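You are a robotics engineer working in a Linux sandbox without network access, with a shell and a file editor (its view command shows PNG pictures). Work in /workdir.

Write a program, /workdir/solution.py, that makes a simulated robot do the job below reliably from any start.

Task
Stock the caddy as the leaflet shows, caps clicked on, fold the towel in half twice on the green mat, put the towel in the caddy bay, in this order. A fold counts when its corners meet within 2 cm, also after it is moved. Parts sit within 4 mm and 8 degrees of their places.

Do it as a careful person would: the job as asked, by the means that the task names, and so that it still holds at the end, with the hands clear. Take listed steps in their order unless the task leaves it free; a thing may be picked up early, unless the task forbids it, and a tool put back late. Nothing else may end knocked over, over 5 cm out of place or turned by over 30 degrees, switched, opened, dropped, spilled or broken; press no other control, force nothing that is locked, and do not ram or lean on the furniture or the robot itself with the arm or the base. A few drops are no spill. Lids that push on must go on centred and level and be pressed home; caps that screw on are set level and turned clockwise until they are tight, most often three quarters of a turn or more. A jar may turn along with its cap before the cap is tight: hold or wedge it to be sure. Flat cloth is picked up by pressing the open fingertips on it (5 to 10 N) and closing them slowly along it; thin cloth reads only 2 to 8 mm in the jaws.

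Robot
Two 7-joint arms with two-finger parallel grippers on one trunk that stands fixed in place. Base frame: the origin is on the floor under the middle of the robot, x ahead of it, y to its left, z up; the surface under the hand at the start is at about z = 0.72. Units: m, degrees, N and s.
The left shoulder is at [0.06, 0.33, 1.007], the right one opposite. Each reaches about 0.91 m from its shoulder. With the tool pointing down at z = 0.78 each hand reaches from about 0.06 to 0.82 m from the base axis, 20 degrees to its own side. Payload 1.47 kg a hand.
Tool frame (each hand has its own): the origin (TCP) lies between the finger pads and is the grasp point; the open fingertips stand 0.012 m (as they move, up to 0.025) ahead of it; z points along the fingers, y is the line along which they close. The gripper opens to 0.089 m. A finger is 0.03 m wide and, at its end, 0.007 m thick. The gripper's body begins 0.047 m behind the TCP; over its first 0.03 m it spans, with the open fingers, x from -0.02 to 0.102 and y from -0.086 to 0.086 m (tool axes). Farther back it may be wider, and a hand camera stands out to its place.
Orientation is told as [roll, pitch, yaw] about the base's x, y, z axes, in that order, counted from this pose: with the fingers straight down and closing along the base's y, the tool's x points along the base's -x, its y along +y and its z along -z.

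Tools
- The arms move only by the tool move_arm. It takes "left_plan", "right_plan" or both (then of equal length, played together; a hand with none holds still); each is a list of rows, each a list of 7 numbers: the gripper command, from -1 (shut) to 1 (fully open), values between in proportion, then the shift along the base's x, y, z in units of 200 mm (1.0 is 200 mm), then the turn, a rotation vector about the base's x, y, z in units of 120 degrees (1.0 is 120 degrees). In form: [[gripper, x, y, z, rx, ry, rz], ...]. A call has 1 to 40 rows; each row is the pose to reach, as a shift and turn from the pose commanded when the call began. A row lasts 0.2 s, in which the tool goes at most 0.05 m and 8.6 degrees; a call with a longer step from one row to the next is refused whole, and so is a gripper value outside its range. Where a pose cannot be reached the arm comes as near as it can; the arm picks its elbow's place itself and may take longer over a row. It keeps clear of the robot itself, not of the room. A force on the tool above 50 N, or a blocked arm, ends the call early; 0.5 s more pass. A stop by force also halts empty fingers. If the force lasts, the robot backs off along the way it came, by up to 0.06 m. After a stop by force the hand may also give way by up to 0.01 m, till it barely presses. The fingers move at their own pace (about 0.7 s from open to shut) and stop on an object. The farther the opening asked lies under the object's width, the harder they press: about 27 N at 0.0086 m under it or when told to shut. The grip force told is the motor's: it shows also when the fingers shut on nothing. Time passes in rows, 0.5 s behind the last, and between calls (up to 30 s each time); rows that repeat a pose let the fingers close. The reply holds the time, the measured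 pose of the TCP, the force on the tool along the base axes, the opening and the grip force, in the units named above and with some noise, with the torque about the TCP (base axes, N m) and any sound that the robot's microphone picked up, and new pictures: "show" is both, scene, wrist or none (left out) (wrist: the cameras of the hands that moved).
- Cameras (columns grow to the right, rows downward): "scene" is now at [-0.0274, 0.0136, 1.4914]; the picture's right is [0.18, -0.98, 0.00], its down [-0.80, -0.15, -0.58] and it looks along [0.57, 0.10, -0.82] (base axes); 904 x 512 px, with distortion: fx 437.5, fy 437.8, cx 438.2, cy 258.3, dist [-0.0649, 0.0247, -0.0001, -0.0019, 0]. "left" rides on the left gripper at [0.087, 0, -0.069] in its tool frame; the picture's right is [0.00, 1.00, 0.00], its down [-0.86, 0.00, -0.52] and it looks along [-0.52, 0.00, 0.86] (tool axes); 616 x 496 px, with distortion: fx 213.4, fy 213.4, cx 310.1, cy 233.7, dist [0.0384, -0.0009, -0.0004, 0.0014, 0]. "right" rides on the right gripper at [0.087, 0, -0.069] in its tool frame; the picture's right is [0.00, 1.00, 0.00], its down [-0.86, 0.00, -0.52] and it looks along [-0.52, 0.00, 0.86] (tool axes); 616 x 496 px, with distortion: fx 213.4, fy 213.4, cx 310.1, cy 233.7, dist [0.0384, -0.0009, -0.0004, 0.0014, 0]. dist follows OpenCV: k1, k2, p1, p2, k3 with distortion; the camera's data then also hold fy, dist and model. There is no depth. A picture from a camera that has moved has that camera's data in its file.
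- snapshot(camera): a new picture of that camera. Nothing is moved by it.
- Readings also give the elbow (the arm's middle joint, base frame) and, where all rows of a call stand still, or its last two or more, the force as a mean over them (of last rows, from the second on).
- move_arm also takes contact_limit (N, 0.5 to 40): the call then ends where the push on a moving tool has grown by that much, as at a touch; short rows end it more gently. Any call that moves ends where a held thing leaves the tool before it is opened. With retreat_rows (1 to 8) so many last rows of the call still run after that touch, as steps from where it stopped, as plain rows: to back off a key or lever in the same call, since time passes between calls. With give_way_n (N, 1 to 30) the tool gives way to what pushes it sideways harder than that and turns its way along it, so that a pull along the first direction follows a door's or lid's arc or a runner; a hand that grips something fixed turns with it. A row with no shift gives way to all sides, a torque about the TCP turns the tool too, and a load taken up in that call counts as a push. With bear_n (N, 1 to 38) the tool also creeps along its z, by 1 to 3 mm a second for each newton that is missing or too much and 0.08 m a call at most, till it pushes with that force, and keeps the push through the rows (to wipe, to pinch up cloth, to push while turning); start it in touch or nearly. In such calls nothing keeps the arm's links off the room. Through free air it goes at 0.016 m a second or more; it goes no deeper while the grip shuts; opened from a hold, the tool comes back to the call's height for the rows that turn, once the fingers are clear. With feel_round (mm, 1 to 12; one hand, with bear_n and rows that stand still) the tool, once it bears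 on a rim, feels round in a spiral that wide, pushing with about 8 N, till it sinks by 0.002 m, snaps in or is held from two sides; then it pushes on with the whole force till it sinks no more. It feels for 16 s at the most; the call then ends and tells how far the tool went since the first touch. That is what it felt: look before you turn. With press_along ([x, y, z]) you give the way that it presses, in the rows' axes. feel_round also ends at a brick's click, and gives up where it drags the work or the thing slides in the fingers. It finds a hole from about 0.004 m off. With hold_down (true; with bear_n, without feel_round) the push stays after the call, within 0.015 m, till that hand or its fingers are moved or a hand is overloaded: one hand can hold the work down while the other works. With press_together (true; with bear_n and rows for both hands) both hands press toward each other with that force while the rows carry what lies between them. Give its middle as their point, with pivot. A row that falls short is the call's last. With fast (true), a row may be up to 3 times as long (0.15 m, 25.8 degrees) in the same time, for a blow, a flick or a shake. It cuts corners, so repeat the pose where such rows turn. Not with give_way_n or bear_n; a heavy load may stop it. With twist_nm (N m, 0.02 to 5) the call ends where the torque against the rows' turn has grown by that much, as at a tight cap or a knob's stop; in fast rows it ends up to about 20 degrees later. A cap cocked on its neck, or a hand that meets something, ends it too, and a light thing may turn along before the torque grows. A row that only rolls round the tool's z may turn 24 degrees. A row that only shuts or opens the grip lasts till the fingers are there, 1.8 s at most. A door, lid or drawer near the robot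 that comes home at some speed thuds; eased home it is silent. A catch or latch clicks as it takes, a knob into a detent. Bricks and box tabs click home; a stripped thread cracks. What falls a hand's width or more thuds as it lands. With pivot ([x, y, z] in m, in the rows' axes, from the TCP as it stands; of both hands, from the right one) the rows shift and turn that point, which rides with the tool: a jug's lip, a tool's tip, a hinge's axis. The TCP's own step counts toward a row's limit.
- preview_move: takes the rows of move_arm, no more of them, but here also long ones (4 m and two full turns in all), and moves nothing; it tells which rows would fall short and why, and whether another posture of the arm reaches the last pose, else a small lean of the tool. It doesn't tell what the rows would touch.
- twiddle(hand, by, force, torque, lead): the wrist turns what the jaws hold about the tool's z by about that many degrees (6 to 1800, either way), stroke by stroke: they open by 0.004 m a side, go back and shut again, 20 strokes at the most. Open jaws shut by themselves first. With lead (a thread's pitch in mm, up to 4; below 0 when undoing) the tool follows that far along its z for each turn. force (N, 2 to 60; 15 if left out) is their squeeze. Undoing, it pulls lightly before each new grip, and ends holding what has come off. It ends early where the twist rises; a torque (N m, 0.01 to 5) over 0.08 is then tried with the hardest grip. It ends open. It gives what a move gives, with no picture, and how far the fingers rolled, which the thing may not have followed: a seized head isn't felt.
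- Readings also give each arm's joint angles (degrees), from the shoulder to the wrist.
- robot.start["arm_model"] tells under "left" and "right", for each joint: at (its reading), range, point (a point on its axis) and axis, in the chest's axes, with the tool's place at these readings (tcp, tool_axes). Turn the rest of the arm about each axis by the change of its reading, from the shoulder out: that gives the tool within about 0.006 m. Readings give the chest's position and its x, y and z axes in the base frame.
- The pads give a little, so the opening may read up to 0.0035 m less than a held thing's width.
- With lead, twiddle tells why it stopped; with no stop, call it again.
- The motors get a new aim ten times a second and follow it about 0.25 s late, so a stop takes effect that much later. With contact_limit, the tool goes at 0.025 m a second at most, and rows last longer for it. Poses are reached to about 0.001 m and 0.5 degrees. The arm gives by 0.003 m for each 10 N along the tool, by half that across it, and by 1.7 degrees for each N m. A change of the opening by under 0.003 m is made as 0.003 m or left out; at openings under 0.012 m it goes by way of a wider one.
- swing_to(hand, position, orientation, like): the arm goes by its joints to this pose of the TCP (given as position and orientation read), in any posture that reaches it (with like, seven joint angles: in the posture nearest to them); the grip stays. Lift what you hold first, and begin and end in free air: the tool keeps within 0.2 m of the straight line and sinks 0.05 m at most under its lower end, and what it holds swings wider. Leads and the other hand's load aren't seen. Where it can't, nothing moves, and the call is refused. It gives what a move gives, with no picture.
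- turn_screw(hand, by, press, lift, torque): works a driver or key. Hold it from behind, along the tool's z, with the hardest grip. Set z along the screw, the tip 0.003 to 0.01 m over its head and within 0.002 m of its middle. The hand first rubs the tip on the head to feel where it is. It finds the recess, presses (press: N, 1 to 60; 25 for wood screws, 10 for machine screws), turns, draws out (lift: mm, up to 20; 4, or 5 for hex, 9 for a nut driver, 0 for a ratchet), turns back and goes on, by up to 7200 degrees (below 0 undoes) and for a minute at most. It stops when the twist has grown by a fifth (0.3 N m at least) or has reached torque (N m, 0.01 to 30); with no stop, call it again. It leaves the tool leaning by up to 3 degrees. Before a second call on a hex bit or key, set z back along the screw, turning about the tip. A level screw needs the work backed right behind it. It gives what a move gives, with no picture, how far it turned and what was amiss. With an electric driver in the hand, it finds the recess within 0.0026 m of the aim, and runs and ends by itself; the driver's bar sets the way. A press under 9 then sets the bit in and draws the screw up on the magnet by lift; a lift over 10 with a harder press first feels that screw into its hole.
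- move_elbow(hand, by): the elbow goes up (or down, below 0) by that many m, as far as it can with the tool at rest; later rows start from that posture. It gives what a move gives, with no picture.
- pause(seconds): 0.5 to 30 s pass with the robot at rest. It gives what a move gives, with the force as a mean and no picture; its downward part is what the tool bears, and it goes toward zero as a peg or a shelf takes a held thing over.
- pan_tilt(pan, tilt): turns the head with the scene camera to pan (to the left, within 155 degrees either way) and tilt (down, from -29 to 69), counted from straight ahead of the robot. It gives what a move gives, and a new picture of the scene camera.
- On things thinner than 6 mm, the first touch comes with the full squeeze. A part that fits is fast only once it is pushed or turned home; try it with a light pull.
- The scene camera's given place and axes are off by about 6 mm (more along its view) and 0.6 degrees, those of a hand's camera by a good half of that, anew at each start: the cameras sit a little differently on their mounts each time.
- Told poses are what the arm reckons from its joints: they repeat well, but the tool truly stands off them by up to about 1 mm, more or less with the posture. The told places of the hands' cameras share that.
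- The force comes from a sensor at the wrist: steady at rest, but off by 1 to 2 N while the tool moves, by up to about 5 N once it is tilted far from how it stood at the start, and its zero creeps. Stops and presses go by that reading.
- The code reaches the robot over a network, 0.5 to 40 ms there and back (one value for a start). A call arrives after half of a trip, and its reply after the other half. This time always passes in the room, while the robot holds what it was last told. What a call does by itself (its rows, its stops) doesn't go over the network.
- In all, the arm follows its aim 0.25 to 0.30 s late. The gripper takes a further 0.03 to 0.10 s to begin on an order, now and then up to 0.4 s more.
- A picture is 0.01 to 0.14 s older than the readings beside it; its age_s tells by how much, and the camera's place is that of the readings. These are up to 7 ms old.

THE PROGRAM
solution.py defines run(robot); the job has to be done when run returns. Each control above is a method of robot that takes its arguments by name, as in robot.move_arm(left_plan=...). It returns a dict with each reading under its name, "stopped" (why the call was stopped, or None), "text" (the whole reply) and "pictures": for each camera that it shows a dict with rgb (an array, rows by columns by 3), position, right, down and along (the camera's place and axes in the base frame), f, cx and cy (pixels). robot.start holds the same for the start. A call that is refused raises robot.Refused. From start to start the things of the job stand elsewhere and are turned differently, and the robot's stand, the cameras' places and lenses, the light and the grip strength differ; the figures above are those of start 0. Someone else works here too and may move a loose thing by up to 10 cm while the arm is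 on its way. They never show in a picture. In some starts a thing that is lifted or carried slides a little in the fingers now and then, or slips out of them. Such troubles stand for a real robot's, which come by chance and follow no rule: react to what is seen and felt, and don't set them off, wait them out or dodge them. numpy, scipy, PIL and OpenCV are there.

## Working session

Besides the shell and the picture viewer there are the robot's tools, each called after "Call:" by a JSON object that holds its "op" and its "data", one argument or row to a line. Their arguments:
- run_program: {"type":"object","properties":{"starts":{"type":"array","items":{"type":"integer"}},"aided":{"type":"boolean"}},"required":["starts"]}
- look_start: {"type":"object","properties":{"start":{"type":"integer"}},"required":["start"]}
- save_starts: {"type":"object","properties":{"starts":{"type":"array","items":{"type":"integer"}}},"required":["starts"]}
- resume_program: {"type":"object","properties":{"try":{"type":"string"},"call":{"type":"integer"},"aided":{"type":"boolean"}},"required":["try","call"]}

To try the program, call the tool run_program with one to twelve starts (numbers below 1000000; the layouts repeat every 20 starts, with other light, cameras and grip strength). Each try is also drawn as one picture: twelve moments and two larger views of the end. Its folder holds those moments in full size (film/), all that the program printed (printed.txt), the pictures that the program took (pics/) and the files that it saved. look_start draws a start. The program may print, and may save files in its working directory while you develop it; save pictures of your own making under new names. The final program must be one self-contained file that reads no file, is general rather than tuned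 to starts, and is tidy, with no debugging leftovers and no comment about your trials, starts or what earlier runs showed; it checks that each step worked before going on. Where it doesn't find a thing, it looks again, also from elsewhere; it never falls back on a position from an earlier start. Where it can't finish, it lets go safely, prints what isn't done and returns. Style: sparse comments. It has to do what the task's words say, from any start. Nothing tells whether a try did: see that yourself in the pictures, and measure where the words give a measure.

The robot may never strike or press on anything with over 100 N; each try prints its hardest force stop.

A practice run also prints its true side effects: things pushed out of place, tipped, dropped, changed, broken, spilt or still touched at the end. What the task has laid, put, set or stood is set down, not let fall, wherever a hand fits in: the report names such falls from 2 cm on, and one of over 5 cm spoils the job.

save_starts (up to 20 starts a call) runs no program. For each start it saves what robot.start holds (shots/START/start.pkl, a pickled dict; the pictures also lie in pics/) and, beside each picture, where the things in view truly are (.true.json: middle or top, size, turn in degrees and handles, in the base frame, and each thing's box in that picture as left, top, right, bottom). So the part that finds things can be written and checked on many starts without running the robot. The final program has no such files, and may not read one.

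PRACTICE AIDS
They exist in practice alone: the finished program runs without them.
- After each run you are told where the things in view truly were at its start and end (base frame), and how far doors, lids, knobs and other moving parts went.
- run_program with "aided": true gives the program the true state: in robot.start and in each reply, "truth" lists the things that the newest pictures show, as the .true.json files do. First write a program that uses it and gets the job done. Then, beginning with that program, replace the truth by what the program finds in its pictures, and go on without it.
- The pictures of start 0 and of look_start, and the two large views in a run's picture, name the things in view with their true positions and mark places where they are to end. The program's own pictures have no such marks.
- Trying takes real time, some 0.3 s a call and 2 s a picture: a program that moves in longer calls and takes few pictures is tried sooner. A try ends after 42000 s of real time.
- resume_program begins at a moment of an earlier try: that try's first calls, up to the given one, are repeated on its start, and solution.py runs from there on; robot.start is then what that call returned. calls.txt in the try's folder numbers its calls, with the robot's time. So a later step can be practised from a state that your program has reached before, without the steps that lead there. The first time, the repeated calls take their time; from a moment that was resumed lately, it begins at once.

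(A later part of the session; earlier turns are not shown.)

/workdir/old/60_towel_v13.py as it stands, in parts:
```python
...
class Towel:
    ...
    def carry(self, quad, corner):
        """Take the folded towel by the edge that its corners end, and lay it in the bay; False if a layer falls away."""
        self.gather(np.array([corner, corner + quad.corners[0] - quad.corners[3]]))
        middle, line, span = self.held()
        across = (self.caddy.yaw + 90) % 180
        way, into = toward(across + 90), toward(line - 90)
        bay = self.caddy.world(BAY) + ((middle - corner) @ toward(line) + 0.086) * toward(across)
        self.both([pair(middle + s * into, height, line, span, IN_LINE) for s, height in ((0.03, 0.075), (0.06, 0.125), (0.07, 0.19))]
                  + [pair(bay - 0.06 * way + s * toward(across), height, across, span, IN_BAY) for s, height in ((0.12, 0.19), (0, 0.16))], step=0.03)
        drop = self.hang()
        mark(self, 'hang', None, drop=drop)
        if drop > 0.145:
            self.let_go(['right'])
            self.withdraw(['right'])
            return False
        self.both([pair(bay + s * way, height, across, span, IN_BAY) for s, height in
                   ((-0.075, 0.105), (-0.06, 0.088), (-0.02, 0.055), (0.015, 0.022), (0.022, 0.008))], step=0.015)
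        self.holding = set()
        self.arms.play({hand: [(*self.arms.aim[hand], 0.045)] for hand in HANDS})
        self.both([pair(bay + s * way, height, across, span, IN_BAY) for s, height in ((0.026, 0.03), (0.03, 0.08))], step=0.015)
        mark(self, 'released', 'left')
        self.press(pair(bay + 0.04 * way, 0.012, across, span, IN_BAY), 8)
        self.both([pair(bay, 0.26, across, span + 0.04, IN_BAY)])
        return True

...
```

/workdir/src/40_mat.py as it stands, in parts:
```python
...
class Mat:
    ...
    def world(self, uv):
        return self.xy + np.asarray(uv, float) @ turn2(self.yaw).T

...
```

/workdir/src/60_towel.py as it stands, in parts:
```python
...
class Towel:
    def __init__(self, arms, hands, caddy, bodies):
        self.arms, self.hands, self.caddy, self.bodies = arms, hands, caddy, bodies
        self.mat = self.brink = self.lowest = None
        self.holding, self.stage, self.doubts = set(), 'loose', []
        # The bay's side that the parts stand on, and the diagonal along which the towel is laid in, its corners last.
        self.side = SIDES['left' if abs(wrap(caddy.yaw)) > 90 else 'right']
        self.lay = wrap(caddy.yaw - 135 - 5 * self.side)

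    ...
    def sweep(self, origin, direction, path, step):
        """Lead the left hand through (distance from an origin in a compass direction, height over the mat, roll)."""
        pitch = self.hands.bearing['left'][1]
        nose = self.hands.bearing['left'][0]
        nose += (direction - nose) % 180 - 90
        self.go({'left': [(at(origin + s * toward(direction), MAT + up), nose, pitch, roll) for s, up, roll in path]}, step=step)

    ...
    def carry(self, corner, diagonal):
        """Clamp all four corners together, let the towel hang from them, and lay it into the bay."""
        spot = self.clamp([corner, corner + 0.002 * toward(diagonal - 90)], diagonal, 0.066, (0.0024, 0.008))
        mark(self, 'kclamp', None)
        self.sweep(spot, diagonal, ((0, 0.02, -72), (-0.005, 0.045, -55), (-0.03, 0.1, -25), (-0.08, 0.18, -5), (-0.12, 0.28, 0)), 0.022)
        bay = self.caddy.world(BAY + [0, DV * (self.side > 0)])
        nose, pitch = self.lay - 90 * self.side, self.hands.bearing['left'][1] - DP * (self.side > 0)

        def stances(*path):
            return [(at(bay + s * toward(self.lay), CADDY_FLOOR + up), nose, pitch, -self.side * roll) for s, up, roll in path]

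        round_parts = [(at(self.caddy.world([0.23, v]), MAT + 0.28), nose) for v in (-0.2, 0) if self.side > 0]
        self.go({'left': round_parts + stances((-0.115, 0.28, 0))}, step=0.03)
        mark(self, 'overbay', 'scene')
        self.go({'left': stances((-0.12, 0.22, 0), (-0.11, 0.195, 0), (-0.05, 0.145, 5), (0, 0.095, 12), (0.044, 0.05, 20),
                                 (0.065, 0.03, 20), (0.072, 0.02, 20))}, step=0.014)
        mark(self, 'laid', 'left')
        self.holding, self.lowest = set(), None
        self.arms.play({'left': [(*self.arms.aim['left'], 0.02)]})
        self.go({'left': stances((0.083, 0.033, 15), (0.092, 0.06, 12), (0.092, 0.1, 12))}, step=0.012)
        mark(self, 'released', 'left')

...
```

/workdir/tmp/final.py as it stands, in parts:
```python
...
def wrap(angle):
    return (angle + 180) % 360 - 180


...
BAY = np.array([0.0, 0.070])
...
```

```bash
cd /workdir && sed -n 276,374p src/60_towel.py; cat dev/h2.py; cat dev/e57.py
```

```text
        self.go({'left': [over(start + s * way, height, -120, 0) for s, height in ((0.04, 0.42), (0.4, 0.17), (0.53, 0.025))]}, step=0.03)
        return towel_in(self.arms.look('scene'), start + 0.2 * way, 0.25, 0.002).tip(TRAIL)

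    def stretch(self, middle, height, line, most, form, limit):
        """Draw the hands apart until the cloth between them is taut; returns the span that leaves it just slack."""
        self.both([pair(middle, height, line, most, form)], step=0.005, contact_limit=limit)
        log('   span', round(self.held()[2], 3), [self.arms.opening(h) for h in HANDS])
        return self.held()[2] - 0.002 * limit

    def rake(self, tip):
        """Draw the upper layers back from a tip of the towel; returns the tip that stays."""
        point, inward = tip
        self.press({'left': self.stance_at('left', tip, 0, 0.03)}, 4, {'left': 0.07 * toward(inward)}, (0.015, 0.015))
        self.go({'left': [self.stance_at('left', tip, 0.12, 0)]}, gap=0.06)
        return towel_in(self.arms.look('left'), point + 0.02 * toward(inward), 0.1, 0.001).tip(inward)

    def opposite_corners(self, doubled):
        """Take two opposite corners: the tip that hangs lowest is a corner, and from that one the opposite corner."""
        for turn in range(6):
            tip = self.trail()
            length = np.linalg.norm(tip[0] - self.hands.tip('left')[:2])
            log('  tail', round(length, 3), round(tip[1]), nearest(tip[0]))
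            if turn and length > 0.38:
                return self.scoop('right', tip, np.clip(TRAIL - 7 - tip[1], 0, 25))
            self.let_go(['left'])
            self.go({'left': [(at(self.hands.tip('left'), MAT + 0.16),)]})
            self.scoop('left', self.rake(tip) if doubled and length < 0.37 else tip)
            doubled = length < 0.37
        raise Missed('no corner of the towel came free')

    def short_edge(self):
        """Lay the towel down folded along its diagonal, and move one hand to the free corner that lies on top."""
        end, way = self.mat.world([0.04, 0.04]), toward(DIAGONAL - 90)
        middle, line, span = self.held()
        span = min(span, 0.38)
        self.both([pair(middle, 0.17, line, span, HANGING), pair(end - 0.26 * way, 0.28, DIAGONAL, span, HANGING)])
        span = self.stretch(end - 0.26 * way, 0.28, DIAGONAL, 0.46, HANGING, 3)
        self.both([pair(end - s * way, height, DIAGONAL, span, HANGING) for s, height in
                   ((0.28, 0.24), (0.24, 0.2), (0.14, 0.15), (0.06, 0.09), (0, 0.018))], step=0.03)
        view = self.arms.look('scene')
        outline = towel_in(view, end - 0.17 * way, 0.13, 0.002)
        tips = {hand: outline.tip(DIAGONAL - 90 + 25 * side) for hand, side in SIDES.items()}
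        middle = (tips['left'][0] + tips['right'][0]) / 2 + 0.05 * way
        seams = {hand: seam(view, middle, heading(self.hands.tip(hand)[:2] - tips[hand][0])) for hand in HANDS}
        tip = tips['right' if seams['right'] > 0.9 * seams['left'] else 'left']
        hand = max(HANDS, key=lambda hand: np.linalg.norm(self.hands.tip(hand)[:2] - tip[0]))
        log('  seams', {h: round(1000 * float(v)) for h, v in seams.items()}, hand, [nearest(t[0]) for t in tips.values()])
        self.let_go([hand])
        self.scoop(hand, tip, -30 * SIDES[hand])

    def lay_out(self):
        """Let the towel hang from the ends of a short edge, and lay it out toward the robot."""
        end, way = self.mat.world([-0.165, 0.045]), toward(SPREAD)
        middle, line, span = self.held()
        span = min(span, 0.24)
        self.both([pair(middle + 0.06 * way, 0.17, line, span, AHEAD), pair(end + 0.31 * way, 0.38, SPREAD + 90, span, AHEAD)], step=0.03)
        span = self.stretch(end + 0.31 * way, 0.38, SPREAD + 90, 0.35, AHEAD, 1.5)
        self.both([pair(end + s * way, height, SPREAD + 90, span, AHEAD) for s, height in
                   ((0.34, 0.34), (0.32, 0.295), (0.24, 0.235), (0.14, 0.155), (0.04, 0.06), (0, 0.01))], step=0.03)
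        self.let_go(HANDS, 0.03)
        for inset, gaps in ((0.035, (0.03, 0.07)), (0.008, (0.02, 0.06))):
            self.press(pair(end + inset * 0.707 * way, 0, SPREAD + 90, span - inset * 1.414, UPRIGHT), 5, gaps=gaps)

    # Folding

    def fold_once(self, quad):
        """Pinch the middles of the long edges, so that the halves hang together, and lay them down."""
        seen, _ = self.sight({hand: (corner, quad.axis + 45 * side, quad.axis + 20 * side)
                              for (hand, side), corner in zip(SIDES.items(), quad.front)}, 0.06)
        line = heading(seen[0] - seen[1])
        ends = [corner + (LONG / 2 - 0.0025) * toward(line + 90) for corner in seen]
        self.both([pair(np.mean(ends, 0), 0.05, line, SHORT - 0.02, FACING)], gap=0.05)
        for end, (hand, side) in zip(ends, SIDES.items()):
            out, along = ((towel_in(self.arms.look(hand), end, 0.04, 0.001).points - end) @ turn2(line) * side).T
            end += side * toward(line) * min(out[np.abs(along - finger) < 0.004].max(initial=-0.04) for finger in (-0.028, 0.028))
        rec('fold1', left=ends[0], right=ends[1], quad=quad.corners)
        middle, span = np.mean(ends, 0), np.linalg.norm(ends[0] - ends[1]) - 0.02 - 2 * FINGER
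        self.unmoved(quad.outline)
        self.both([pair(middle, 0.04, line, span, FACING)])
        if not self.pinch(pair(middle, 0.004, line, span, FACING), 0.05):
            raise Missed('the fingers caught no cloth')
        crease = self.mat.yaw + CREASE
        way = toward(crease + 90)
        start = self.mat.world([-0.195, self.brink + OVERHANG - SHORT / 2]) - 0.175 * way
        self.both([pair(middle, 0.115, line, span, FACING), pair(start - 0.015 * way, 0.2, crease, span, FACING)], step=0.03)
        span = self.stretch(start - 0.015 * way, 0.2, crease, SHORT, FACING, 1.5)
        self.both([pair(start + s * way, height, crease, span, FACING) for s, height in
                   ((0, 0.154), (0.03, 0.129), (0.165, 0.019), (0.175, 0.007))], step=0.02)
        self.let_go(HANDS, 0.022)

    def even_up(self, quad):
        """Slide the strip's top layer until the lower one just shows beside it at both corners; returns these, or None."""
        axis, outward = toward(quad.axis), toward(quad.axis - 90)
        unseen = np.full(2, -0.003)
        for turn in range(5):
            corners, tops = self.sight({hand: (corner, quad.axis - 90 + 45 * side, quad.axis - 90)
                                        for (hand, side), corner in zip(SIDES.items(), quad.corners[[3, 2]])}, 0.045, 0.38)
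            shows = (corners - tops) @ outward > 0.001
            shorts, aside = np.where(shows, (corners - tops) @ outward, unseen), (corners - tops).sum(0) @ axis
# kinematic clearances of the towel steps in all layouts: harness.py [NAME=value ...] [layouts]
import sys; sys.path.insert(0,'/workdir/dev')
exec(open('/workdir/dev/lib.py').read())
from scipy.spatial import cKDTree
top_corner=lambda v,c,o,k: c-0.018*toward(o+30)
for n in 'log corners spread_of folded brief rec mark'.split(): globals()[n]=lambda *a,**k: None
nearest=lambda p:''
import time
args=[a for a in sys.argv[1:] if '=' not in a]
for a in sys.argv[1:]:
    if '=' in a: exec(a)
L=pickle.load(open('/workdir/tmp/layouts.pkl','rb'))
S=pickle.load(open('/workdir/shots/0/start.pkl','rb'))
class Robot:
    class Refused(Exception): pass
    def __init__(s): s.start=S; s.r=dict(S,stopped=None,time_s=0); s.rows=[]; s.taut=None
    def state(s): return {h:(np.array(s.r[h+'_position']),Rot.from_euler('xyz',s.r[h+'_orientation'],degrees=True),s.r[h+'_opening']) for h in HANDS}
    def pause(s,seconds): s.r=dict(s.r,text=''); s.r['time_s']+=seconds; return s.r
    def snapshot(s,camera): return {'pictures':{camera:S['pictures'][camera]}}
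    def swing_to(s,hand,position,orientation,like=None):
        s.r=dict(s.r,text=''); s.r[hand+'_position']=position; s.r[hand+'_orientation']=orientation; s.rows.append(s.state()); s.r['time_s']+=3; return s.r
    def move_arm(s,**kw):
        s0=s.state(); n=max(len(kw.get(h+'_plan',[])) for h in HANDS); s.r=dict(s.r,text='',stopped=None); s.r['time_s']+=0.5+0.2*n
        for h in HANDS:
            if h+'_plan' in kw:
                P=np.array(kw[h+'_plan']); assert 1<=len(P)<=40 and np.abs(P[:,0]).max()<=1
                Q=np.vstack([np.zeros(7),P]); assert np.linalg.norm(np.diff(Q[:,1:4],axis=0),axis=1).max()<=0.25001
                R=Rot.from_rotvec(np.radians(Q[:,4:]*120)); assert np.degrees((R[1:]*R[:-1].inv()).magnitude()).max()<=8.6
        for i in range(n):
            for h in HANDS:
                if h+'_plan' in kw:
                    p=np.array(kw[h+'_plan'][i])
                    s.r[h+'_position']=(s0[h][0]+p[1:4]*0.2).tolist()
                    s.r[h+'_orientation']=(Rot.from_rotvec(np.radians(p[4:]*120))*s0[h][1]).as_euler('xyz',degrees=True).tolist()
                    s.r[h+'_opening']=max(0.003,(p[0]+1)/2*0.089)
            if i%2==0 or i==n-1: s.rows.append(s.state())
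            if 'contact_limit' in kw and 'left_plan' in kw and 'right_plan' in kw and s.taut:
                st=s.state(); tips=[st[h][0]-st[h][1].apply(UP)*TIP for h in HANDS]
                if np.linalg.norm(tips[0]-tips[1])>s.taut[0]: s.taut.pop(0); s.r['stopped']='x'; break
        return s.r
def rect(c,size,yaw):
    g=level_grid((0,0),np.array(size)/2,0.002,0)[...,:2].reshape(-1,2)
    return Outline(np.array(c)+g@turn2(yaw).T,0.002,np.array([0,0,.77]))
def wedge(tip,nose):
    return rect(tip+0.05*2**.5*toward(nose),(.1,.1),nose+45)
WHERE={}
def judge(A,rows,bodies,caddy):
    WHERE.clear()
    worst=dict(table=1,hand=1,arm=1,part=1,caddy=1,j7=0,j4=180,ik=0,j6=0,tiltl=0,tiltr=0)
    for st in rows:
        sk,cl={},{}
        for h,(pos,rot,gap) in st.items():
            j=A.chain[h].posture(pos,rot,0,bent=10)
            lo=pos+np.vstack(hand_points(gap)[1:])@tool_axes(rot).T; lo=lo[m.local(lo[:,:2])[:,1]<.2085]
            if len(lo) and lo[:,2].min()-MAT<worst['table']: worst['table']=lo[:,2].min()-MAT; WHERE['table']=h[0]+str(((pos-at(m.xy,MAT))*100).round().astype(int).tolist())
            cl[h]=pos+np.vstack(hand_points(gap))@tool_axes(rot).T
            worst['tilt'+h[0]]=max(worst['tilt'+h[0]],math.degrees(np.linalg.norm(split(rot)[0])))
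            if j is None: worst['ik']+=1; WHERE['ik']=h[0]+str(((pos-at(m.xy,MAT))*100).round().astype(int).tolist()); continue
            p=A.chain[h].forward(np.radians(j))[2]; pts=[p[0],p[3],p[4],p[6],pos+rot.apply(UP)*0.12]
            sk[h]=np.vstack([np.linspace(a,b,10) for a,b in zip(pts,pts[1:])])
            worst['j7']=max(worst['j7'],abs(j[6])); worst['j4']=min(worst['j4'],j[3]); worst['j6']=max(worst['j6'],abs(j[5]-40))
            full=cl[h]; tip=pos-rot.apply(UP)*TIP-at(m.xy,MAT); tag=h[0]+str((tip*100).round().astype(int).tolist()).replace(' ','')
            v=min(*(body_distance(full,b).min() for b in bodies),*(body_distance(sk[h][:31],b).min()-0.06 for b in bodies))
            if v<worst['part']: worst['part']=v; WHERE['part']=tag+str([(b.name,round(1000*body_distance(full,b).min()),round(1000*body_distance(sk[h][:31],b).min()),int(body_distance(sk[h][:31],b).argmin()),sk[h][body_distance(sk[h][:31],b).argmin()].round(3).tolist()) for b in bodies if min(body_distance(full,b).min(),body_distance(sk[h][:31],b).min()-.06)<.012])
            uv=caddy.local(full[:,:2]); outside=np.linalg.norm(np.maximum(np.abs(uv)-CADDY_HALF,0),axis=-1); inside=np.clip((BAY_HALF-np.abs(uv-BAY)).min(-1),0,1)
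            v=np.hypot(outside+inside,np.maximum(full[:,2]-CADDY_TOP,0)).min()
            if v<worst['caddy']: worst['caddy']=v; WHERE['caddy']=tag
        v=cKDTree(cl['left']).query(cl['right'])[0].min()
        if v<worst['hand']: worst['hand']=v; WHERE['hand']=tag
        if len(sk)==2: worst['arm']=min(worst['arm'],cKDTree(sk['left']).query(sk['right'])[0].min())
    return worst
def show(k,name,w,t):
    print(f"{k:2d} {name:7s} t{t:3.0f}",' '.join(f"{n} {v*1000:4.0f}" for n,v in w.items() if n in('table','hand','arm','part','caddy')),' '.join(f"{n} {v:3.0f}" for n,v in w.items() if n not in('table','hand','arm','part','caddy')),*(f'{n}@{v}' for n,v in WHERE.items() if n=='ik' or w[n]<0.03))
STEPS=globals().get('STEPS','open,once,align,twice,carry').split(',')
for k in [int(a) for a in args] or (0,2,6,9,10,14,17):
    r=Robot(); A=Arms(r); H=Hands(A); caddy=Caddy(*L[k]['caddy'])
    s=Stocker.__new__(Stocker); s.caddy,s.bodies=caddy,{}
    for n in ORDER: s.bodies[n]=s.seat(n)
    bodies=list(s.bodies.values())
    T=Towel(A,H,caddy,bodies); m=T.mat=Mat(*L[k]['mat'],0,.46,.40); T.unmoved=lambda o:None
    for h in HANDS: H.park(h)
    def eased(hand,pos,rot):
        p,q=Hands.eased(H,hand,pos,rot)
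        if 'left' in T.holding and hand=='left': EASE.append((round(math.degrees((q*rot.inv()).magnitude())),((pos-at(m.xy,MAT))*100).round().astype(int).tolist()))
        return p,q
    H.eased=eased
    T.half,T.short,T.force,T.top,T.low=.1795,.052,5,[0,1],[2,3]
    def towel_in(view,centre,half,cell,z=0):
        if half==0.045: return wedge(centre,LAST)
        if half==0.07:
            o=rect(centre,(.05,.05),0); o.corner=lambda outward,w:centre; return o
        if half==0.1: return wedge(centre,42)
        if half==0.04: return rect(FLAT,(.36,.3),SPREAD)
        return QUEUE.pop(0)()
    def scoop(hand,tip,skew=0):
        globals()['LAST']=tip[1]; Towel.scoop(T,hand,tip,skew)
    T.scoop=scoop
    def apex():
        c=(H.tip('right')[:2]+H.tip('left')[:2])/2+.21*toward(DIAGONAL+90)
        return Outline(np.vstack([wedge(c+s*.04*toward(DIAGONAL),DIAGONAL-90-5*s).points for s in (-1,1)]),.002,np.array([0,0,.77]))
    tail=lambda:wedge(m.world([-.225,-.2])+.1*toward(42),42)
    def whole(hand,outline,inwards):
        sc=[0.05*(hand=='left'),0.05*(hand=='right')]
        globals()['seam']=lambda *a: sc.pop(0)
        T.scoop('left',T.loose_tip(outline)); T.opposite_corners(False); T.short_edge(); T.lay_out()
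    FLAT=m.world([-.165,.045])+.15*toward(SPREAD)
    T.brink=.2085+.004; sc=m.world([-.115,T.brink+OVERHANG-.15])
    packet=rect(sc+.075*toward(CREASE),(.15,.18),CREASE)
    def carry(f):
        q=packet.quad(CREASE,0); T.lowest=q.corners[2]; T.square_up('left',q.corners[2],q.axis-135,q.axis-90)
        o0=A.opening; A.opening=lambda h: max(o0(h),.004); T.carry(*T.turn_over(q)); A.opening=o0
    def look(): T.lowest=None; T.lies_folded(rect(caddy.world(BAY),(.18,.15),caddy.yaw))
    def al(): T.even_up(rect(sc,(.3,.18),CREASE).quad(CREASE,0))
    def out(outline,inwards):
        T.pluck(outline,inwards); print('   ',np.round(H.bearing['left'])); T.trail(); T.let_go(['left'])
    for name,taut,queue,f in (('open',[.43,.25],[tail]*3+[apex],lambda:whole('right',rect(m.world([-.03,0.03]),(.2,.2),30),range(-120,121,15))),
        ('openl',[.43,.25],[tail]*3+[apex],lambda:whole('left',packet,[CREASE-225])),
        ('bay',[],[tail],lambda:out(rect(caddy.world(BAY),(.15,.18),0),T.lay+180)),
        ('once',[.26],[],lambda:T.fold_once(rect(FLAT,(.36,.3),SPREAD).quad(SPREAD,0))),
        ('twice',[],[],lambda:T.fold_twice(rect(sc,(.3,.18),CREASE).quad(CREASE,0).corners[[3,2]])),
        ('align',[],[],al),('rake',[],[],lambda:(T.enter({'left':(at(m.xy,1),0,0,0)}),T.rake((m.world([-.05,-.05]),42)))),('look',[],[],look),('feel',[],[],lambda:(T.feel_edge(),setattr(T,'brink',.2125))),('carry',[],[],lambda:carry(0))):
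        if name not in STEPS: continue
        EASE=[(0,0)]; r.rows=[]; r.taut=taut; QUEUE=queue; t0=r.r['time_s']
        try: f(); T.withdraw()
        except Missed as e: print('MISSED',e); T.holding=set(); T.withdraw()
        show(k,name,judge(A,r.rows,bodies,caddy),r.r['time_s']-t0)
        if name in ('twice','carry'): print('      ease',max(EASE,key=lambda e:e[0]),EASE[-1])

_opp = Towel.opposite_corners
def _opposite(self, doubled):
    if self.arms.reply['time_s'] > 150: raise Failed('time')
    return _opp(self, doubled)
Towel.opposite_corners = _opposite
_trail = Towel.trail
def _trail2(self):
    if self.arms.reply['time_s'] > 225: raise Failed('time')
    return _trail(self)
Towel.trail = _trail2
_adv2 = Towel.advance
def _advance2(self):
    t = self.arms.reply['time_s']
    if self.stage == 'spoilt' or t > {'loose': 330, 'strip': 370, 'packet': 440, 'stowed': 520}[self.stage]: raise Failed('time')
    done = _adv2(self)
    if done:
        self.arms.look('scene'); log('DONE', self.arms.reply['time_s']); folded(2); rec('done')
        if self.arms.reply['time_s'] < 500:
            hand = [h for h in HANDS if h not in self.hands.parked][0]
            spot = self.lowest - 0.024 * toward(self.lay)
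            self.press({hand: resting(spot, 0.006, self.lay, 25)}, 8)
            self.arms.look(hand); self.withdraw(); self.arms.look('scene'); log('FLATTENED', self.arms.reply['time_s']); folded(2)
    return done
Towel.advance = _advance2
def _lenient(self, good, flaw):
    if not good: log('   FLAW', flaw)
    return True
Towel.passes = _lenient
_init = Towel.__init__
def _init2(self, arms, hands, caddy, bodies):
    _init(self, arms, hands, caddy, bodies + stocked(caddy))
Towel.__init__ = _init2

def run(robot):
    towel_only(robot)
```

```bash
cd /workdir && cat dev/harness.py; cat dev/final.py; cat src/90_run.py
```

```text
# kinematic clearances of the towel steps in all layouts: harness.py [NAME=value ...] [layouts]
import sys; sys.path.insert(0,'/workdir/dev')
exec(open('/workdir/dev/lib.py').read())
from scipy.spatial import cKDTree
top_corner=lambda v,c,o,k: c-0.018*toward(o+30)
for n in 'log corners spread_of folded brief rec mark'.split(): globals()[n]=lambda *a,**k: None
nearest=lambda p:''
import time
args=[a for a in sys.argv[1:] if '=' not in a]
for a in sys.argv[1:]:
    if '=' in a: exec(a)
L=pickle.load(open('/workdir/tmp/layouts.pkl','rb'))
S=pickle.load(open('/workdir/shots/0/start.pkl','rb'))
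class Robot:
    class Refused(Exception): pass
    def __init__(s): s.start=S; s.r=dict(S,stopped=None,time_s=0); s.rows=[]; s.taut=None
    def state(s): return {h:(np.array(s.r[h+'_position']),Rot.from_euler('xyz',s.r[h+'_orientation'],degrees=True),s.r[h+'_opening']) for h in HANDS}
    def pause(s,seconds): s.r=dict(s.r,text=''); s.r['time_s']+=seconds; return s.r
    def snapshot(s,camera): return {'pictures':{camera:S['pictures'][camera]}}
    def swing_to(s,hand,position,orientation,like=None):
        s.r=dict(s.r,text=''); s.r[hand+'_position']=position; s.r[hand+'_orientation']=orientation; s.rows.append(s.state()); s.r['time_s']+=3; return s.r
    def move_arm(s,**kw):
        s0=s.state(); n=max(len(kw.get(h+'_plan',[])) for h in HANDS); s.r=dict(s.r,text='',stopped=None); s.r['time_s']+=0.5+0.2*n
        for h in HANDS:
            if h+'_plan' in kw:
                P=np.array(kw[h+'_plan']); assert 1<=len(P)<=40 and np.abs(P[:,0]).max()<=1
                Q=np.vstack([np.zeros(7),P]); assert np.linalg.norm(np.diff(Q[:,1:4],axis=0),axis=1).max()<=0.25001
                R=Rot.from_rotvec(np.radians(Q[:,4:]*120)); assert np.degrees((R[1:]*R[:-1].inv()).magnitude()).max()<=8.6
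        for i in range(n):
            for h in HANDS:
                if h+'_plan' in kw:
                    p=np.array(kw[h+'_plan'][i])
                    s.r[h+'_position']=(s0[h][0]+p[1:4]*0.2).tolist()
                    s.r[h+'_orientation']=(Rot.from_rotvec(np.radians(p[4:]*120))*s0[h][1]).as_euler('xyz',degrees=True).tolist()
                    s.r[h+'_opening']=max(0.003,(p[0]+1)/2*0.089)
            if i%2==0 or i==n-1: s.rows.append(s.state())
            if 'contact_limit' in kw and 'left_plan' in kw and 'right_plan' in kw and s.taut:
                st=s.state(); tips=[st[h][0]-st[h][1].apply(UP)*TIP for h in HANDS]
                if np.linalg.norm(tips[0]-tips[1])>s.taut[0]: s.taut.pop(0); s.r['stopped']='x'; break
        return s.r
def rect(c,size,yaw):
    g=level_grid((0,0),np.array(size)/2,0.002,0)[...,:2].reshape(-1,2)
    return Outline(np.array(c)+g@turn2(yaw).T,0.002,np.array([0,0,.77]))
def wedge(tip,nose):
    return rect(tip+0.05*2**.5*toward(nose),(.1,.1),nose+45)
WHERE={}
def judge(A,rows,bodies,caddy):
    WHERE.clear()
    worst=dict(table=1,hand=1,arm=1,part=1,caddy=1,j7=0,j4=180,ik=0,j6=0,tiltl=0,tiltr=0)
    for st in rows:
        sk,cl={},{}
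        for h,(pos,rot,gap) in st.items():
            j=A.chain[h].posture(pos,rot,0,bent=10)
            lo=pos+np.vstack(hand_points(gap)[1:])@tool_axes(rot).T; lo=lo[m.local(lo[:,:2])[:,1]<.2085]
            if len(lo) and lo[:,2].min()-MAT<worst['table']: worst['table']=lo[:,2].min()-MAT; WHERE['table']=h[0]+str(((pos-at(m.xy,MAT))*100).round().astype(int).tolist())
            cl[h]=pos+np.vstack(hand_points(gap))@tool_axes(rot).T
            worst['tilt'+h[0]]=max(worst['tilt'+h[0]],math.degrees(np.linalg.norm(split(rot)[0])))
            if j is None: worst['ik']+=1; WHERE['ik']=h[0]+str(((pos-at(m.xy,MAT))*100).round().astype(int).tolist()); continue
            p=A.chain[h].forward(np.radians(j))[2]; pts=[p[0],p[3],p[4],p[6],pos+rot.apply(UP)*0.12]
            sk[h]=np.vstack([np.linspace(a,b,10) for a,b in zip(pts,pts[1:])])
            worst['j7']=max(worst['j7'],abs(j[6])); worst['j4']=min(worst['j4'],j[3]); worst['j6']=max(worst['j6'],abs(j[5]-40))
            full=cl[h]; tip=pos-rot.apply(UP)*TIP-at(m.xy,MAT); tag=h[0]+str((tip*100).round().astype(int).tolist()).replace(' ','')
            v=min(*(body_distance(full,b).min() for b in bodies),*(body_distance(sk[h][:31],b).min()-0.06 for b in bodies))
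            if v<worst['part']: worst['part']=v; WHERE['part']=tag
            uv=caddy.local(full[:,:2]); outside=np.linalg.norm(np.maximum(np.abs(uv)-CADDY_HALF,0),axis=-1); inside=np.clip((BAY_HALF-np.abs(uv-BAY)).min(-1),0,1)
            v=np.hypot(outside+inside,np.maximum(full[:,2]-CADDY_TOP,0)).min()
            if v<worst['caddy']: worst['caddy']=v; WHERE['caddy']=tag
        v=cKDTree(cl['left']).query(cl['right'])[0].min()
        if v<worst['hand']: worst['hand']=v; WHERE['hand']=tag
        if len(sk)==2: worst['arm']=min(worst['arm'],cKDTree(sk['left']).query(sk['right'])[0].min())
    return worst
def show(k,name,w,t):
    print(f"{k:2d} {name:7s} t{t:3.0f}",' '.join(f"{n} {v*1000:4.0f}" for n,v in w.items() if n in('table','hand','arm','part','caddy')),' '.join(f"{n} {v:3.0f}" for n,v in w.items() if n not in('table','hand','arm','part','caddy')),*(f'{n}@{v}' for n,v in WHERE.items() if n=='ik' or w[n]<0.03))
STEPS=globals().get('STEPS','open,once,align,twice,carry').split(',')
for k in [int(a) for a in args] or (0,2,6,9,10,14,17):
    r=Robot(); A=Arms(r); H=Hands(A); caddy=Caddy(*L[k]['caddy'])
    s=Stocker.__new__(Stocker); s.caddy,s.bodies=caddy,{}
    for n in ORDER: s.bodies[n]=s.seat(n)
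    bodies=list(s.bodies.values())
    T=Towel(A,H,caddy,bodies); m=T.mat=Mat(*L[k]['mat'],0,.46,.40); T.unmoved=lambda o:None
    for h in HANDS: H.park(h)
    def eased(hand,pos,rot):
        p,q=Hands.eased(H,hand,pos,rot)
        if 'left' in T.holding and hand=='left': EASE.append((round(math.degrees((q*rot.inv()).magnitude())),((pos-at(m.xy,MAT))*100).round().astype(int).tolist()))
        return p,q
    H.eased=eased
    T.half,T.short,T.force,T.top,T.low=.1795,.052,5,[0,1],[2,3]
    def towel_in(view,centre,half,cell,z=0):
        if half==0.045: return wedge(centre,LAST)
        if half==0.07:
            o=rect(centre,(.05,.05),0); o.corner=lambda outward,w:centre; return o
        if half==0.1: return wedge(centre,42)
        if half==0.04: return rect(FLAT,(.36,.3),SPREAD)
        return QUEUE.pop(0)()
    def scoop(hand,tip,skew=0):
        globals()['LAST']=tip[1]; Towel.scoop(T,hand,tip,skew)
    T.scoop=scoop
    def apex():
        c=(H.tip('right')[:2]+H.tip('left')[:2])/2+.21*toward(DIAGONAL+90)
        return Outline(np.vstack([wedge(c+s*.04*toward(DIAGONAL),DIAGONAL-90-5*s).points for s in (-1,1)]),.002,np.array([0,0,.77]))
    tail=lambda:wedge(m.world([-.225,-.2])+.1*toward(42),42)
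    def whole(hand,outline,inwards):
        sc=[0.05*(hand=='left'),0.05*(hand=='right')]
        globals()['seam']=lambda *a: sc.pop(0)
        T.scoop('left',T.loose_tip(outline)); T.opposite_corners(False); T.short_edge(); T.lay_out()
    FLAT=m.world([-.165,.045])+.15*toward(SPREAD)
    T.brink=.2085+.004; sc=m.world([-.115,T.brink+OVERHANG-.15])
    packet=rect(sc+.075*toward(CREASE),(.15,.18),CREASE)
    def carry(f):
        q=packet.quad(CREASE,0); T.lowest=q.corners[2]; T.square_up('left',q.corners[2],q.axis-135,q.axis-90)
        o0=A.opening; A.opening=lambda h: max(o0(h),.004); T.carry(*T.turn_over(q)); A.opening=o0
    def look(): T.lowest=None; T.lies_folded(rect(caddy.world(BAY),(.18,.15),caddy.yaw))
    def al(): T.even_up(rect(sc,(.3,.18),CREASE).quad(CREASE,0))
    def out(outline,inwards):
        T.pluck(outline,inwards); print('   ',np.round(H.bearing['left'])); T.trail(); T.let_go(['left'])
    for name,taut,queue,f in (('open',[.43,.25],[tail]*3+[apex],lambda:whole('right',rect(m.world([-.03,0.03]),(.2,.2),30),range(-120,121,15))),
        ('openl',[.43,.25],[tail]*3+[apex],lambda:whole('left',packet,[CREASE-225])),
        ('bay',[],[tail],lambda:out(rect(caddy.world(BAY),(.15,.18),0),T.lay+180)),
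        ('once',[.26],[],lambda:T.fold_once(rect(FLAT,(.36,.3),SPREAD).quad(SPREAD,0))),
        ('twice',[],[],lambda:T.fold_twice(rect(sc,(.3,.18),CREASE).quad(CREASE,0).corners[[3,2]])),
        ('align',[],[],al),('rake',[],[],lambda:(T.enter({'left':(at(m.xy,1),0,0,0)}),T.rake((m.world([-.05,-.05]),42)))),('look',[],[],look),('feel',[],[],lambda:(T.feel_edge(),setattr(T,'brink',.2125))),('carry',[],[],lambda:carry(0))):
        if name not in STEPS: continue
        EASE=[(0,0)]; r.rows=[]; r.taut=taut; QUEUE=queue; t0=r.r['time_s']
        try: f(); T.withdraw()
        except Missed as e: print('MISSED',e); T.holding=set(); T.withdraw()
        show(k,name,judge(A,r.rows,bodies,caddy),r.r['time_s']-t0)
        if name in ('twice','carry'): print('      ease',max(EASE,key=lambda e:e[0]),EASE[-1])
# builds the tidy single file: final.py [out]
import ast, glob, sys, re
src = ''.join(open(f).read() for f in sorted(glob.glob('/workdir/src/[0-9]*.py')))
DEV = {'log', 'rec', 'mark', 'brief', 'folded'}
drop = set()
for node in ast.walk(ast.parse(src)):
    if isinstance(node, ast.Expr) and isinstance(node.value, ast.Call) and getattr(node.value.func, 'id', None) in DEV:
        drop |= set(range(node.lineno, node.end_lineno + 1))
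out = ''.join(l for i, l in enumerate(src.splitlines(True), 1) if i not in drop)
tree = ast.parse(out)
names = [n.name for n in ast.walk(tree) if isinstance(n, (ast.FunctionDef, ast.ClassDef))] + \
        [t.id for n in tree.body if isinstance(n, ast.Assign) for x in n.targets for t in ast.walk(x) if isinstance(t, ast.Name)]
print('unused:', [n for n in names if len(re.findall(r'\b' + n + r'\b', out)) < 2 and n not in ('run',)])
open(sys.argv[1] if len(sys.argv) > 1 else '/workdir/solution.py', 'w').write(out)
print(len(out.splitlines()), 'lines')


def stand_back(arms, hands):
    """Open the right hand and take it out of the way."""
    arms.move(HAND, at(arms.aim[HAND][0], max(1.0, arms.aim[HAND][0][2])), gap=FULL)
    hands.park(HAND)


def run(robot):
    arms = Arms(robot)
    hands = Hands(arms)
    hands.park('left')
    stocker, undone = Stocker(arms, hands), []
    try:
        stocker.stock()
    except (Failed, robot.Refused) as reason:
        undone.append(f'the caddy is not fully stocked ({reason})')
    stand_back(arms, hands)
    if undone:
        undone.append('the towel is neither folded nor in the bay')
    else:
        towel = Towel(arms, hands, stocker.caddy, list(stocker.bodies.values()))
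        try:
            towel.stow()
            undone += towel.doubts
        except Failed as reason:
            undone.append(str(reason))
    print('Not done: ' + '; '.join(undone) + '.' if undone else 'Done.')
```

```bash
cd /workdir && python3 - <<'E'
p='src/60_towel.py'; s=open(p).read()
s=s.replace("bay = self.caddy.world(BAY + [0, DV * (self.side > 0)])","bay = self.caddy.world(BAY)")
s=s.replace("nose, pitch, -self.side * roll) for s, up, roll in path]","nose, pitch, (RS if self.side > 0 else 1) * roll) for s, up, roll in path]")
open(p,'w').write(s)
E
cd dev; for a in "RS=-0.5;DP=0" "RS=0;DP=0" "RS=0.3;DP=0" "RS=0;DP=20" "RS=0;DP=-15" "RS=0.6;DP=0"; do echo $a; python3 h2.py "STEPS='carry'" "$a" 9; done
```

```text
RS=-0.5;DP=0
 9 carry   t 77 table   11 hand  222 arm  359 part  -14 caddy   16 j7  86 j4  51 ik   0 j6  76 tiltl  86 tiltr   0 table@l[-5, 7, 3] part@l[13,-45,2][('can', 27, 55, 24, [0.601, -0.076, 0.926]), ('red cap', 21, 46, 24, [0.601, -0.076, 0.926]), ('blue bottle', 12, 67, 29, [0.65, -0.111, 0.894]), ('blue cap', 5, 60, 29, [0.65, -0.111, 0.894]), ('swab tube', 0, 99, 29, [0.65, -0.111, 0.894])] caddy@l[13,-45,2]
      ease (4, [-3, -56, 31]) (2, [12, -45, 5])
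RS=0;DP=0
 9 carry   t 77 table   11 hand  222 arm  359 part  -23 caddy   19 j7  86 j4  52 ik   0 j6  76 tiltl  86 tiltr   0 table@l[-5, 7, 3] part@l[13,-45,2][('can', 28, 46, 25, [0.595, -0.1, 0.923]), ('red cap', 19, 37, 25, [0.595, -0.1, 0.923]), ('blue cap', 10, 67, 29, [0.635, -0.13, 0.899]), ('swab tube', 0, 111, 29, [0.635, -0.13, 0.899])] caddy@l[13,-45,3]
      ease (4, [-3, -56, 31]) (0, [11, -45, 6])
RS=0.3;DP=0
 9 carry   t 77 table   11 hand  222 arm  359 part  -30 caddy   20 j7  86 j4  53 ik   0 j6  76 tiltl  86 tiltr   0 table@l[-5, 7, 3] part@l[13,-45,2][('can', 23, 39, 25, [0.583, -0.108, 0.92]), ('red cap', 14, 30, 25, [0.583, -0.108, 0.92]), ('blue cap', 11, 70, 29, [0.622, -0.14, 0.899]), ('swab tube', 4, 119, 29, [0.622, -0.14, 0.899])] caddy@l[13,-45,3]
      ease (4, [-3, -56, 31]) (0, [11, -45, 5])
RS=0;DP=20
 9 carry   t 77 table   11 hand  223 arm  360 part  -23 caddy   20 j7  86 j4  52 ik   0 j6  76 tiltl  86 tiltr   0 table@l[-5, 7, 3] part@l[13,-45,2][('can', 29, 45, 25, [0.589, -0.11, 0.924]), ('red cap', 20, 37, 25, [0.589, -0.11, 0.924]), ('swab tube', 3, 118, 29, [0.628, -0.141, 0.901])] caddy@l[13,-45,3]
      ease (24, [-2, -57, 31]) (18, [12, -46, 6])
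RS=0;DP=-15
 9 carry   t 77 table   11 hand  228 arm  370 part  -60 caddy   13 j7  86 j4  66 ik   0 j6  76 tiltl  86 tiltr   0 table@l[-5, 7, 3] part@l[13,-45,2][('can', 0, 9, 25, [0.563, -0.085, 0.892]), ('red cap', 0, 0, 25, [0.563, -0.085, 0.892]), ('blue bottle', 0, 46, 29, [0.612, -0.101, 0.873]), ('blue cap', 0, 39, 29, [0.612, -0.101, 0.873]), ('swab tube', 0, 105, 29, [0.612, -0.101, 0.873])] caddy@l[13,-45,3]
      ease (0, 0) (0, [11, -45, 5])
RS=0.6;DP=0
 9 carry   t 77 table   11 hand  222 arm  359 part  -34 caddy   22 j7  86 j4  55 ik   0 j6  76 tiltl  86 tiltr   0 table@l[-5, 7, 3] part@l[13,-45,2][('can', 17, 34, 25, [0.573, -0.115, 0.917]), ('red cap', 9, 26, 25, [0.573, -0.115, 0.917]), ('blue cap', 11, 75, 29, [0.609, -0.15, 0.896]), ('swab tube', 11, 126, 29, [0.609, -0.15, 0.896])] caddy@l[13,-45,3]
      ease (4, [-3, -56, 31]) (0, [11, -45, 5])
```

```bash
cd /workdir && python3 - <<'E'
p='src/60_towel.py'; s=open(p).read()
s=s.replace("nose, pitch, (RS if self.side > 0 else 1) * roll) for s, up, roll in path]","nose, pitch, -self.side * roll) for s, up, roll in path]")
s=s.replace("self.lay = wrap(caddy.yaw - 135 - 5 * self.side)","self.lay = wrap(caddy.yaw + 90 + 40 * self.side + 180 * (1 if self.side > 0 else 1) - 0) if False else wrap(caddy.yaw - 90 + 40 * self.side)")
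s=s.replace("self.lay = wrap(caddy.yaw + 90 + 40 * self.side + 180 * (1 if self.side > 0 else 1) - 0) if False else wrap(caddy.yaw - 90 + 40 * self.side)","self.lay = wrap(caddy.yaw - 90 + 40 * self.side)")
s=s.replace(" - DP * (self.side > 0)","")
open(p,'w').write(s)
E
grep -n "self.lay =" src/60_towel.py; cd dev; python3 h2.py "STEPS='carry,look,bay'" 9 2
```

```text
49:        self.lay = wrap(caddy.yaw - 90 + 40 * self.side)
    [405.  25.   0.]
 9 bay     t 42 table   31 hand  242 arm  291 part   28 caddy   20 j7 169 j4  46 ik   1 j6  67 tiltl  32 tiltr   0 part@l[4,-46,1][] caddy@l[4,-46,1] ik@l[-22, -32, 47]
 9 look    t 26 table   43 hand  655 arm  523 part   22 caddy   35 j7 137 j4  92 ik   0 j6  40 tiltl   0 tiltr  25 part@r[2,-45,2][]
 9 carry   t 78 table   11 hand  203 arm  269 part    0 caddy   15 j7 128 j4  24 ik   2 j6  76 tiltl  86 tiltr   0 table@l[-5, 7, 3] part@l[2,-44,2][('can', 4, 103, 29, [0.487, -0.191, 0.89]), ('red cap', 0, 105, 28, [0.48, -0.183, 0.899])] caddy@l[2,-44,3] ik@l[12, -58, 23]
      ease (58, [13, -60, 31]) (0, [1, -45, 5])
    [45. 25.  0.]
 2 bay     t 32 table   35 hand  288 arm  326 part   12 caddy   14 j7 128 j4  51 ik   0 j6  64 tiltl  29 tiltr   0 part@l[6,-39,1][('blue cap', 12, 118, 29, [0.551, -0.176, 0.894])] caddy@l[6,-39,1]
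 2 look    t 26 table   42 hand  581 arm  523 part   24 caddy   35 j7 150 j4  80 ik   0 j6  40 tiltl   0 tiltr   0 part@r[3,-37,1][]
 2 carry   t 75 table   11 hand  331 arm  450 part   17 caddy   15 j7  85 j4  69 ik   0 j6  75 tiltl  86 tiltr   0 table@l[-5, 7, 3] part@l[3,-42,6][] caddy@l[3,-41,3]
      ease (0, 0) (0, [3, -40, 5])
```

```bash
cd /workdir && python3 - <<'E'
p='src/60_towel.py'; s=open(p).read()
s=s.replace("self.lay = wrap(caddy.yaw - 90 + 40 * self.side)","self.lay = wrap(caddy.yaw - 135 - 5 * self.side)")
s=s.replace("nose, pitch, -self.side * roll) for s, up, roll in path]","nose, pitch, (RS if self.side > 0 else 1) * roll) for s, up, roll in path]")
s=s.replace("bay = self.caddy.world(BAY)\n","bay = self.caddy.world(BAY + np.array(DV) * (self.side > 0))\n")
s=s.replace("self.hands.bearing['left'][1]\n\n        def stances","self.hands.bearing['left'][1] - DP * (self.side > 0)\n\n        def stances")
open(p,'w').write(s)
E
cd dev; for a in "RS=-0.5;DP=0;DV=(0,.02)" "RS=-0.25;DP=0;DV=(.01,.02)" "RS=0;DP=0;DV=(.01,.02)" "RS=-0.25;DP=8;DV=(.015,.02)" "RS=-0.5;DP=0;DV=(.015,.02)" "RS=-1;DP=0;DV=(-.015,.02)"; do echo $a; python3 h2.py "STEPS='carry'" "$a" 9; done; grep -n "SEATS\|BAY" ../src/20_caddy.py | head; grep -n "def seat" -A14 ../src/70_stock.py
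```

```text
RS=-0.5;DP=0;DV=(0,.02)
 9 carry   t 77 table   11 hand  209 arm  345 part  -27 caddy   27 j7  86 j4  49 ik   0 j6  76 tiltl  86 tiltr   0 table@l[-5, 7, 3] part@l[12,-47,2][('can', 32, 41, 24, [0.592, -0.091, 0.919]), ('red cap', 23, 33, 24, [0.592, -0.091, 0.919]), ('blue bottle', 15, 66, 29, [0.643, -0.127, 0.891]), ('blue cap', 7, 58, 29, [0.643, -0.127, 0.891]), ('swab tube', 4, 100, 29, [0.643, -0.127, 0.891])] caddy@l[12,-47,2]
      ease (7, [-3, -58, 31]) (4, [11, -47, 5])
RS=-0.25;DP=0;DV=(.01,.02)
 9 carry   t 77 table   11 hand  202 arm  339 part  -26 caddy   33 j7  86 j4  51 ik   0 j6  76 tiltl  86 tiltr   0 table@l[-5, 7, 3] part@l[11,-47,2][('can', 28, 42, 24, [0.582, -0.101, 0.926]), ('red cap', 20, 34, 25, [0.592, -0.109, 0.92]), ('blue cap', 8, 67, 29, [0.631, -0.139, 0.897])]
      ease (6, [-4, -58, 31]) (1, [10, -47, 5])
RS=0;DP=0;DV=(.01,.02)
 9 carry   t 77 table   11 hand  202 arm  339 part  -26 caddy   37 j7  86 j4  51 ik   0 j6  76 tiltl  86 tiltr   0 table@l[-5, 7, 3] part@l[11,-47,2][('can', 29, 43, 24, [0.575, -0.109, 0.927]), ('red cap', 21, 34, 25, [0.584, -0.117, 0.921])]
      ease (6, [-4, -58, 31]) (0, [10, -47, 6])
RS=-0.25;DP=8;DV=(.015,.02)
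 9 carry   t 77 table   11 hand  199 arm  337 part  -25 caddy   36 j7  86 j4  51 ik   0 j6  76 tiltl  86 tiltr   0 table@l[-5, 7, 3] part@l[11,-47,2][('can', 29, 43, 25, [0.586, -0.114, 0.923]), ('red cap', 20, 35, 25, [0.586, -0.114, 0.923]), ('blue cap', 10, 72, 29, [0.625, -0.145, 0.899])]
      ease (13, [-4, -58, 31]) (8, [10, -47, 6])
RS=-0.5;DP=0;DV=(.015,.02)
 9 carry   t 77 table   11 hand  198 arm  336 part  -25 caddy   29 j7  86 j4  51 ik   0 j6  76 tiltl  86 tiltr   0 table@l[-5, 7, 3] part@l[11,-47,2][('can', 27, 44, 24, [0.587, -0.094, 0.926]), ('red cap', 19, 35, 25, [0.597, -0.101, 0.92]), ('blue bottle', 13, 70, 29, [0.635, -0.13, 0.895]), ('blue cap', 4, 63, 29, [0.635, -0.13, 0.895])] caddy@l[11,-47,2]
      ease (5, [-4, -58, 31]) (1, [10, -47, 5])
RS=-1;DP=0;DV=(-.015,.02)
 9 carry   t 77 table   11 hand  217 arm  355 part  -21 caddy   14 j7  86 j4  45 ik   0 j6  76 tiltl  86 tiltr   0 table@l[-5, 7, 3] part@l[14,-48,2][('can', 30, 48, 23, [0.598, -0.069, 0.912]), ('red cap', 32, 39, 23, [0.598, -0.069, 0.912]), ('blue bottle', 9, 53, 29, [0.661, -0.108, 0.878]), ('blue cap', 1, 46, 29, [0.661, -0.108, 0.878]), ('swab tube', 0, 80, 29, [0.661, -0.108, 0.878])] caddy@l[14,-47,3]
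      ease (11, [14, -46, 4]) (10, [13, -47, 5])
14:BAY = np.array([0.0, 0.070])
15:BAY_HALF = np.array([0.111, 0.1])
34:        sunk = (np.abs(uv - BAY) < BAY_HALF).all(-1)
145:    def seat(self, name):
146-        if name in CAPS:
147-            return Body(name, self.bodies[CAPS[name][0]].point(CAPS[name][1]))
148-        return Body(name, at(self.caddy.hole(name), CADDY_FLOOR))
149-
150-    def clear_of_all(self, pose):
151-        return min((apart(pose, other) for other in self.others(pose.name)), default=1)
152-
153-    def stopovers(self, body):
154-        """Poses on a part's way to standing upright, on the most open spots in front of the caddy or in its bay."""
155-        name, shape = body.name, body.shape
156-        areas = [self.spots(self.caddy.xy + [-0.225, y], 0.025, 0.025) for y in (-0.15, -0.04, 0.05, 0.13)]
157-        standing = [max((Body(name, spot) for spot in area), key=self.clear_of_all) for area in areas]
158-        standing = sorted([*standing, Body(name, at(self.caddy.world(BAY), CADDY_FLOOR))], key=self.clear_of_all, reverse=True)
159-        standing = [pose for pose in standing if self.clear_of_all(pose) > 0.015]
```

```bash
cd /workdir && python3 - <<'E'
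p='src/60_towel.py'; s=open(p).read()
s=s.replace("CADDY_FLOOR + up), nose, pitch, (RS if self.side > 0 else 1) * roll) for s, up, roll in path]","CADDY_FLOOR + max(up, LO * (self.side > 0))), nose, pitch, (RS if self.side > 0 else 1) * roll) for s, up, roll in path]")
open(p,'w').write(s)
E
cd dev; for a in "RS=-1;DP=0;DV=(0,.0);LO=.05" "RS=-0.6;DP=0;DV=(0,.01);LO=.05" "RS=-0.5;DP=0;DV=(0,.01);LO=.04" "RS=-1;DP=0;DV=(0,.015);LO=.06" "RS=-0.5;DP=8;DV=(0,.0);LO=.05"; do echo $a; python3 h2.py "STEPS='carry'" "$a" 9; done
```

```text
RS=-1;DP=0;DV=(0,.0);LO=.05
 9 carry   t 76 table   11 hand  222 arm  359 part    1 caddy   23 j7  86 j4  51 ik   0 j6  76 tiltl  86 tiltr   0 table@l[-5, 7, 3] part@l[13,-45,5][('swab tube', 1, 116, 29, [0.663, -0.092, 0.915])] caddy@l[13,-45,5]
      ease (5, [12, -45, 7]) (5, [12, -45, 7])
RS=-0.6;DP=0;DV=(0,.01);LO=.05
 9 carry   t 76 table   11 hand  215 arm  352 part    1 caddy   33 j7  86 j4  51 ik   0 j6  76 tiltl  86 tiltr   0 table@l[-5, 7, 3] part@l[11,-48,5][('can', 43, 70, 25, [0.6, -0.098, 0.948]), ('red cap', 34, 61, 26, [0.61, -0.105, 0.941])]
      ease (5, [-3, -57, 31]) (3, [12, -46, 7])
RS=-0.5;DP=0;DV=(0,.01);LO=.04
 9 carry   t 76 table   11 hand  215 arm  352 part   -4 caddy   28 j7  86 j4  51 ik   0 j6  76 tiltl  86 tiltr   0 table@l[-5, 7, 3] part@l[12,-46,4][('can', 37, 65, 25, [0.607, -0.09, 0.937]), ('red cap', 28, 56, 25, [0.607, -0.09, 0.937]), ('swab tube', 4, 117, 29, [0.647, -0.119, 0.913])] caddy@l[13,-46,4]
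      ease (5, [-3, -57, 31]) (3, [12, -46, 6])
RS=-1;DP=0;DV=(0,.015);LO=.06
 9 carry   t 76 table   11 hand  212 arm  349 part    8 caddy   41 j7  86 j4  50 ik   0 j6  76 tiltl  86 tiltr   0 table@l[-5, 7, 3] part@l[11,-48,6][('red cap', 37, 68, 26, [0.619, -0.095, 0.944])]
      ease (7, [12, -46, 8]) (6, [12, -46, 8])
RS=-0.5;DP=8;DV=(0,.0);LO=.05
 9 carry   t 76 table   11 hand  222 arm  360 part    4 caddy   26 j7  86 j4  52 ik   0 j6  76 tiltl  86 tiltr   0 table@l[-5, 7, 3] part@l[11,-47,5][('red cap', 34, 64, 26, [0.608, -0.106, 0.947])] caddy@l[13,-45,5]
      ease (12, [-3, -56, 31]) (9, [12, -45, 8])
```

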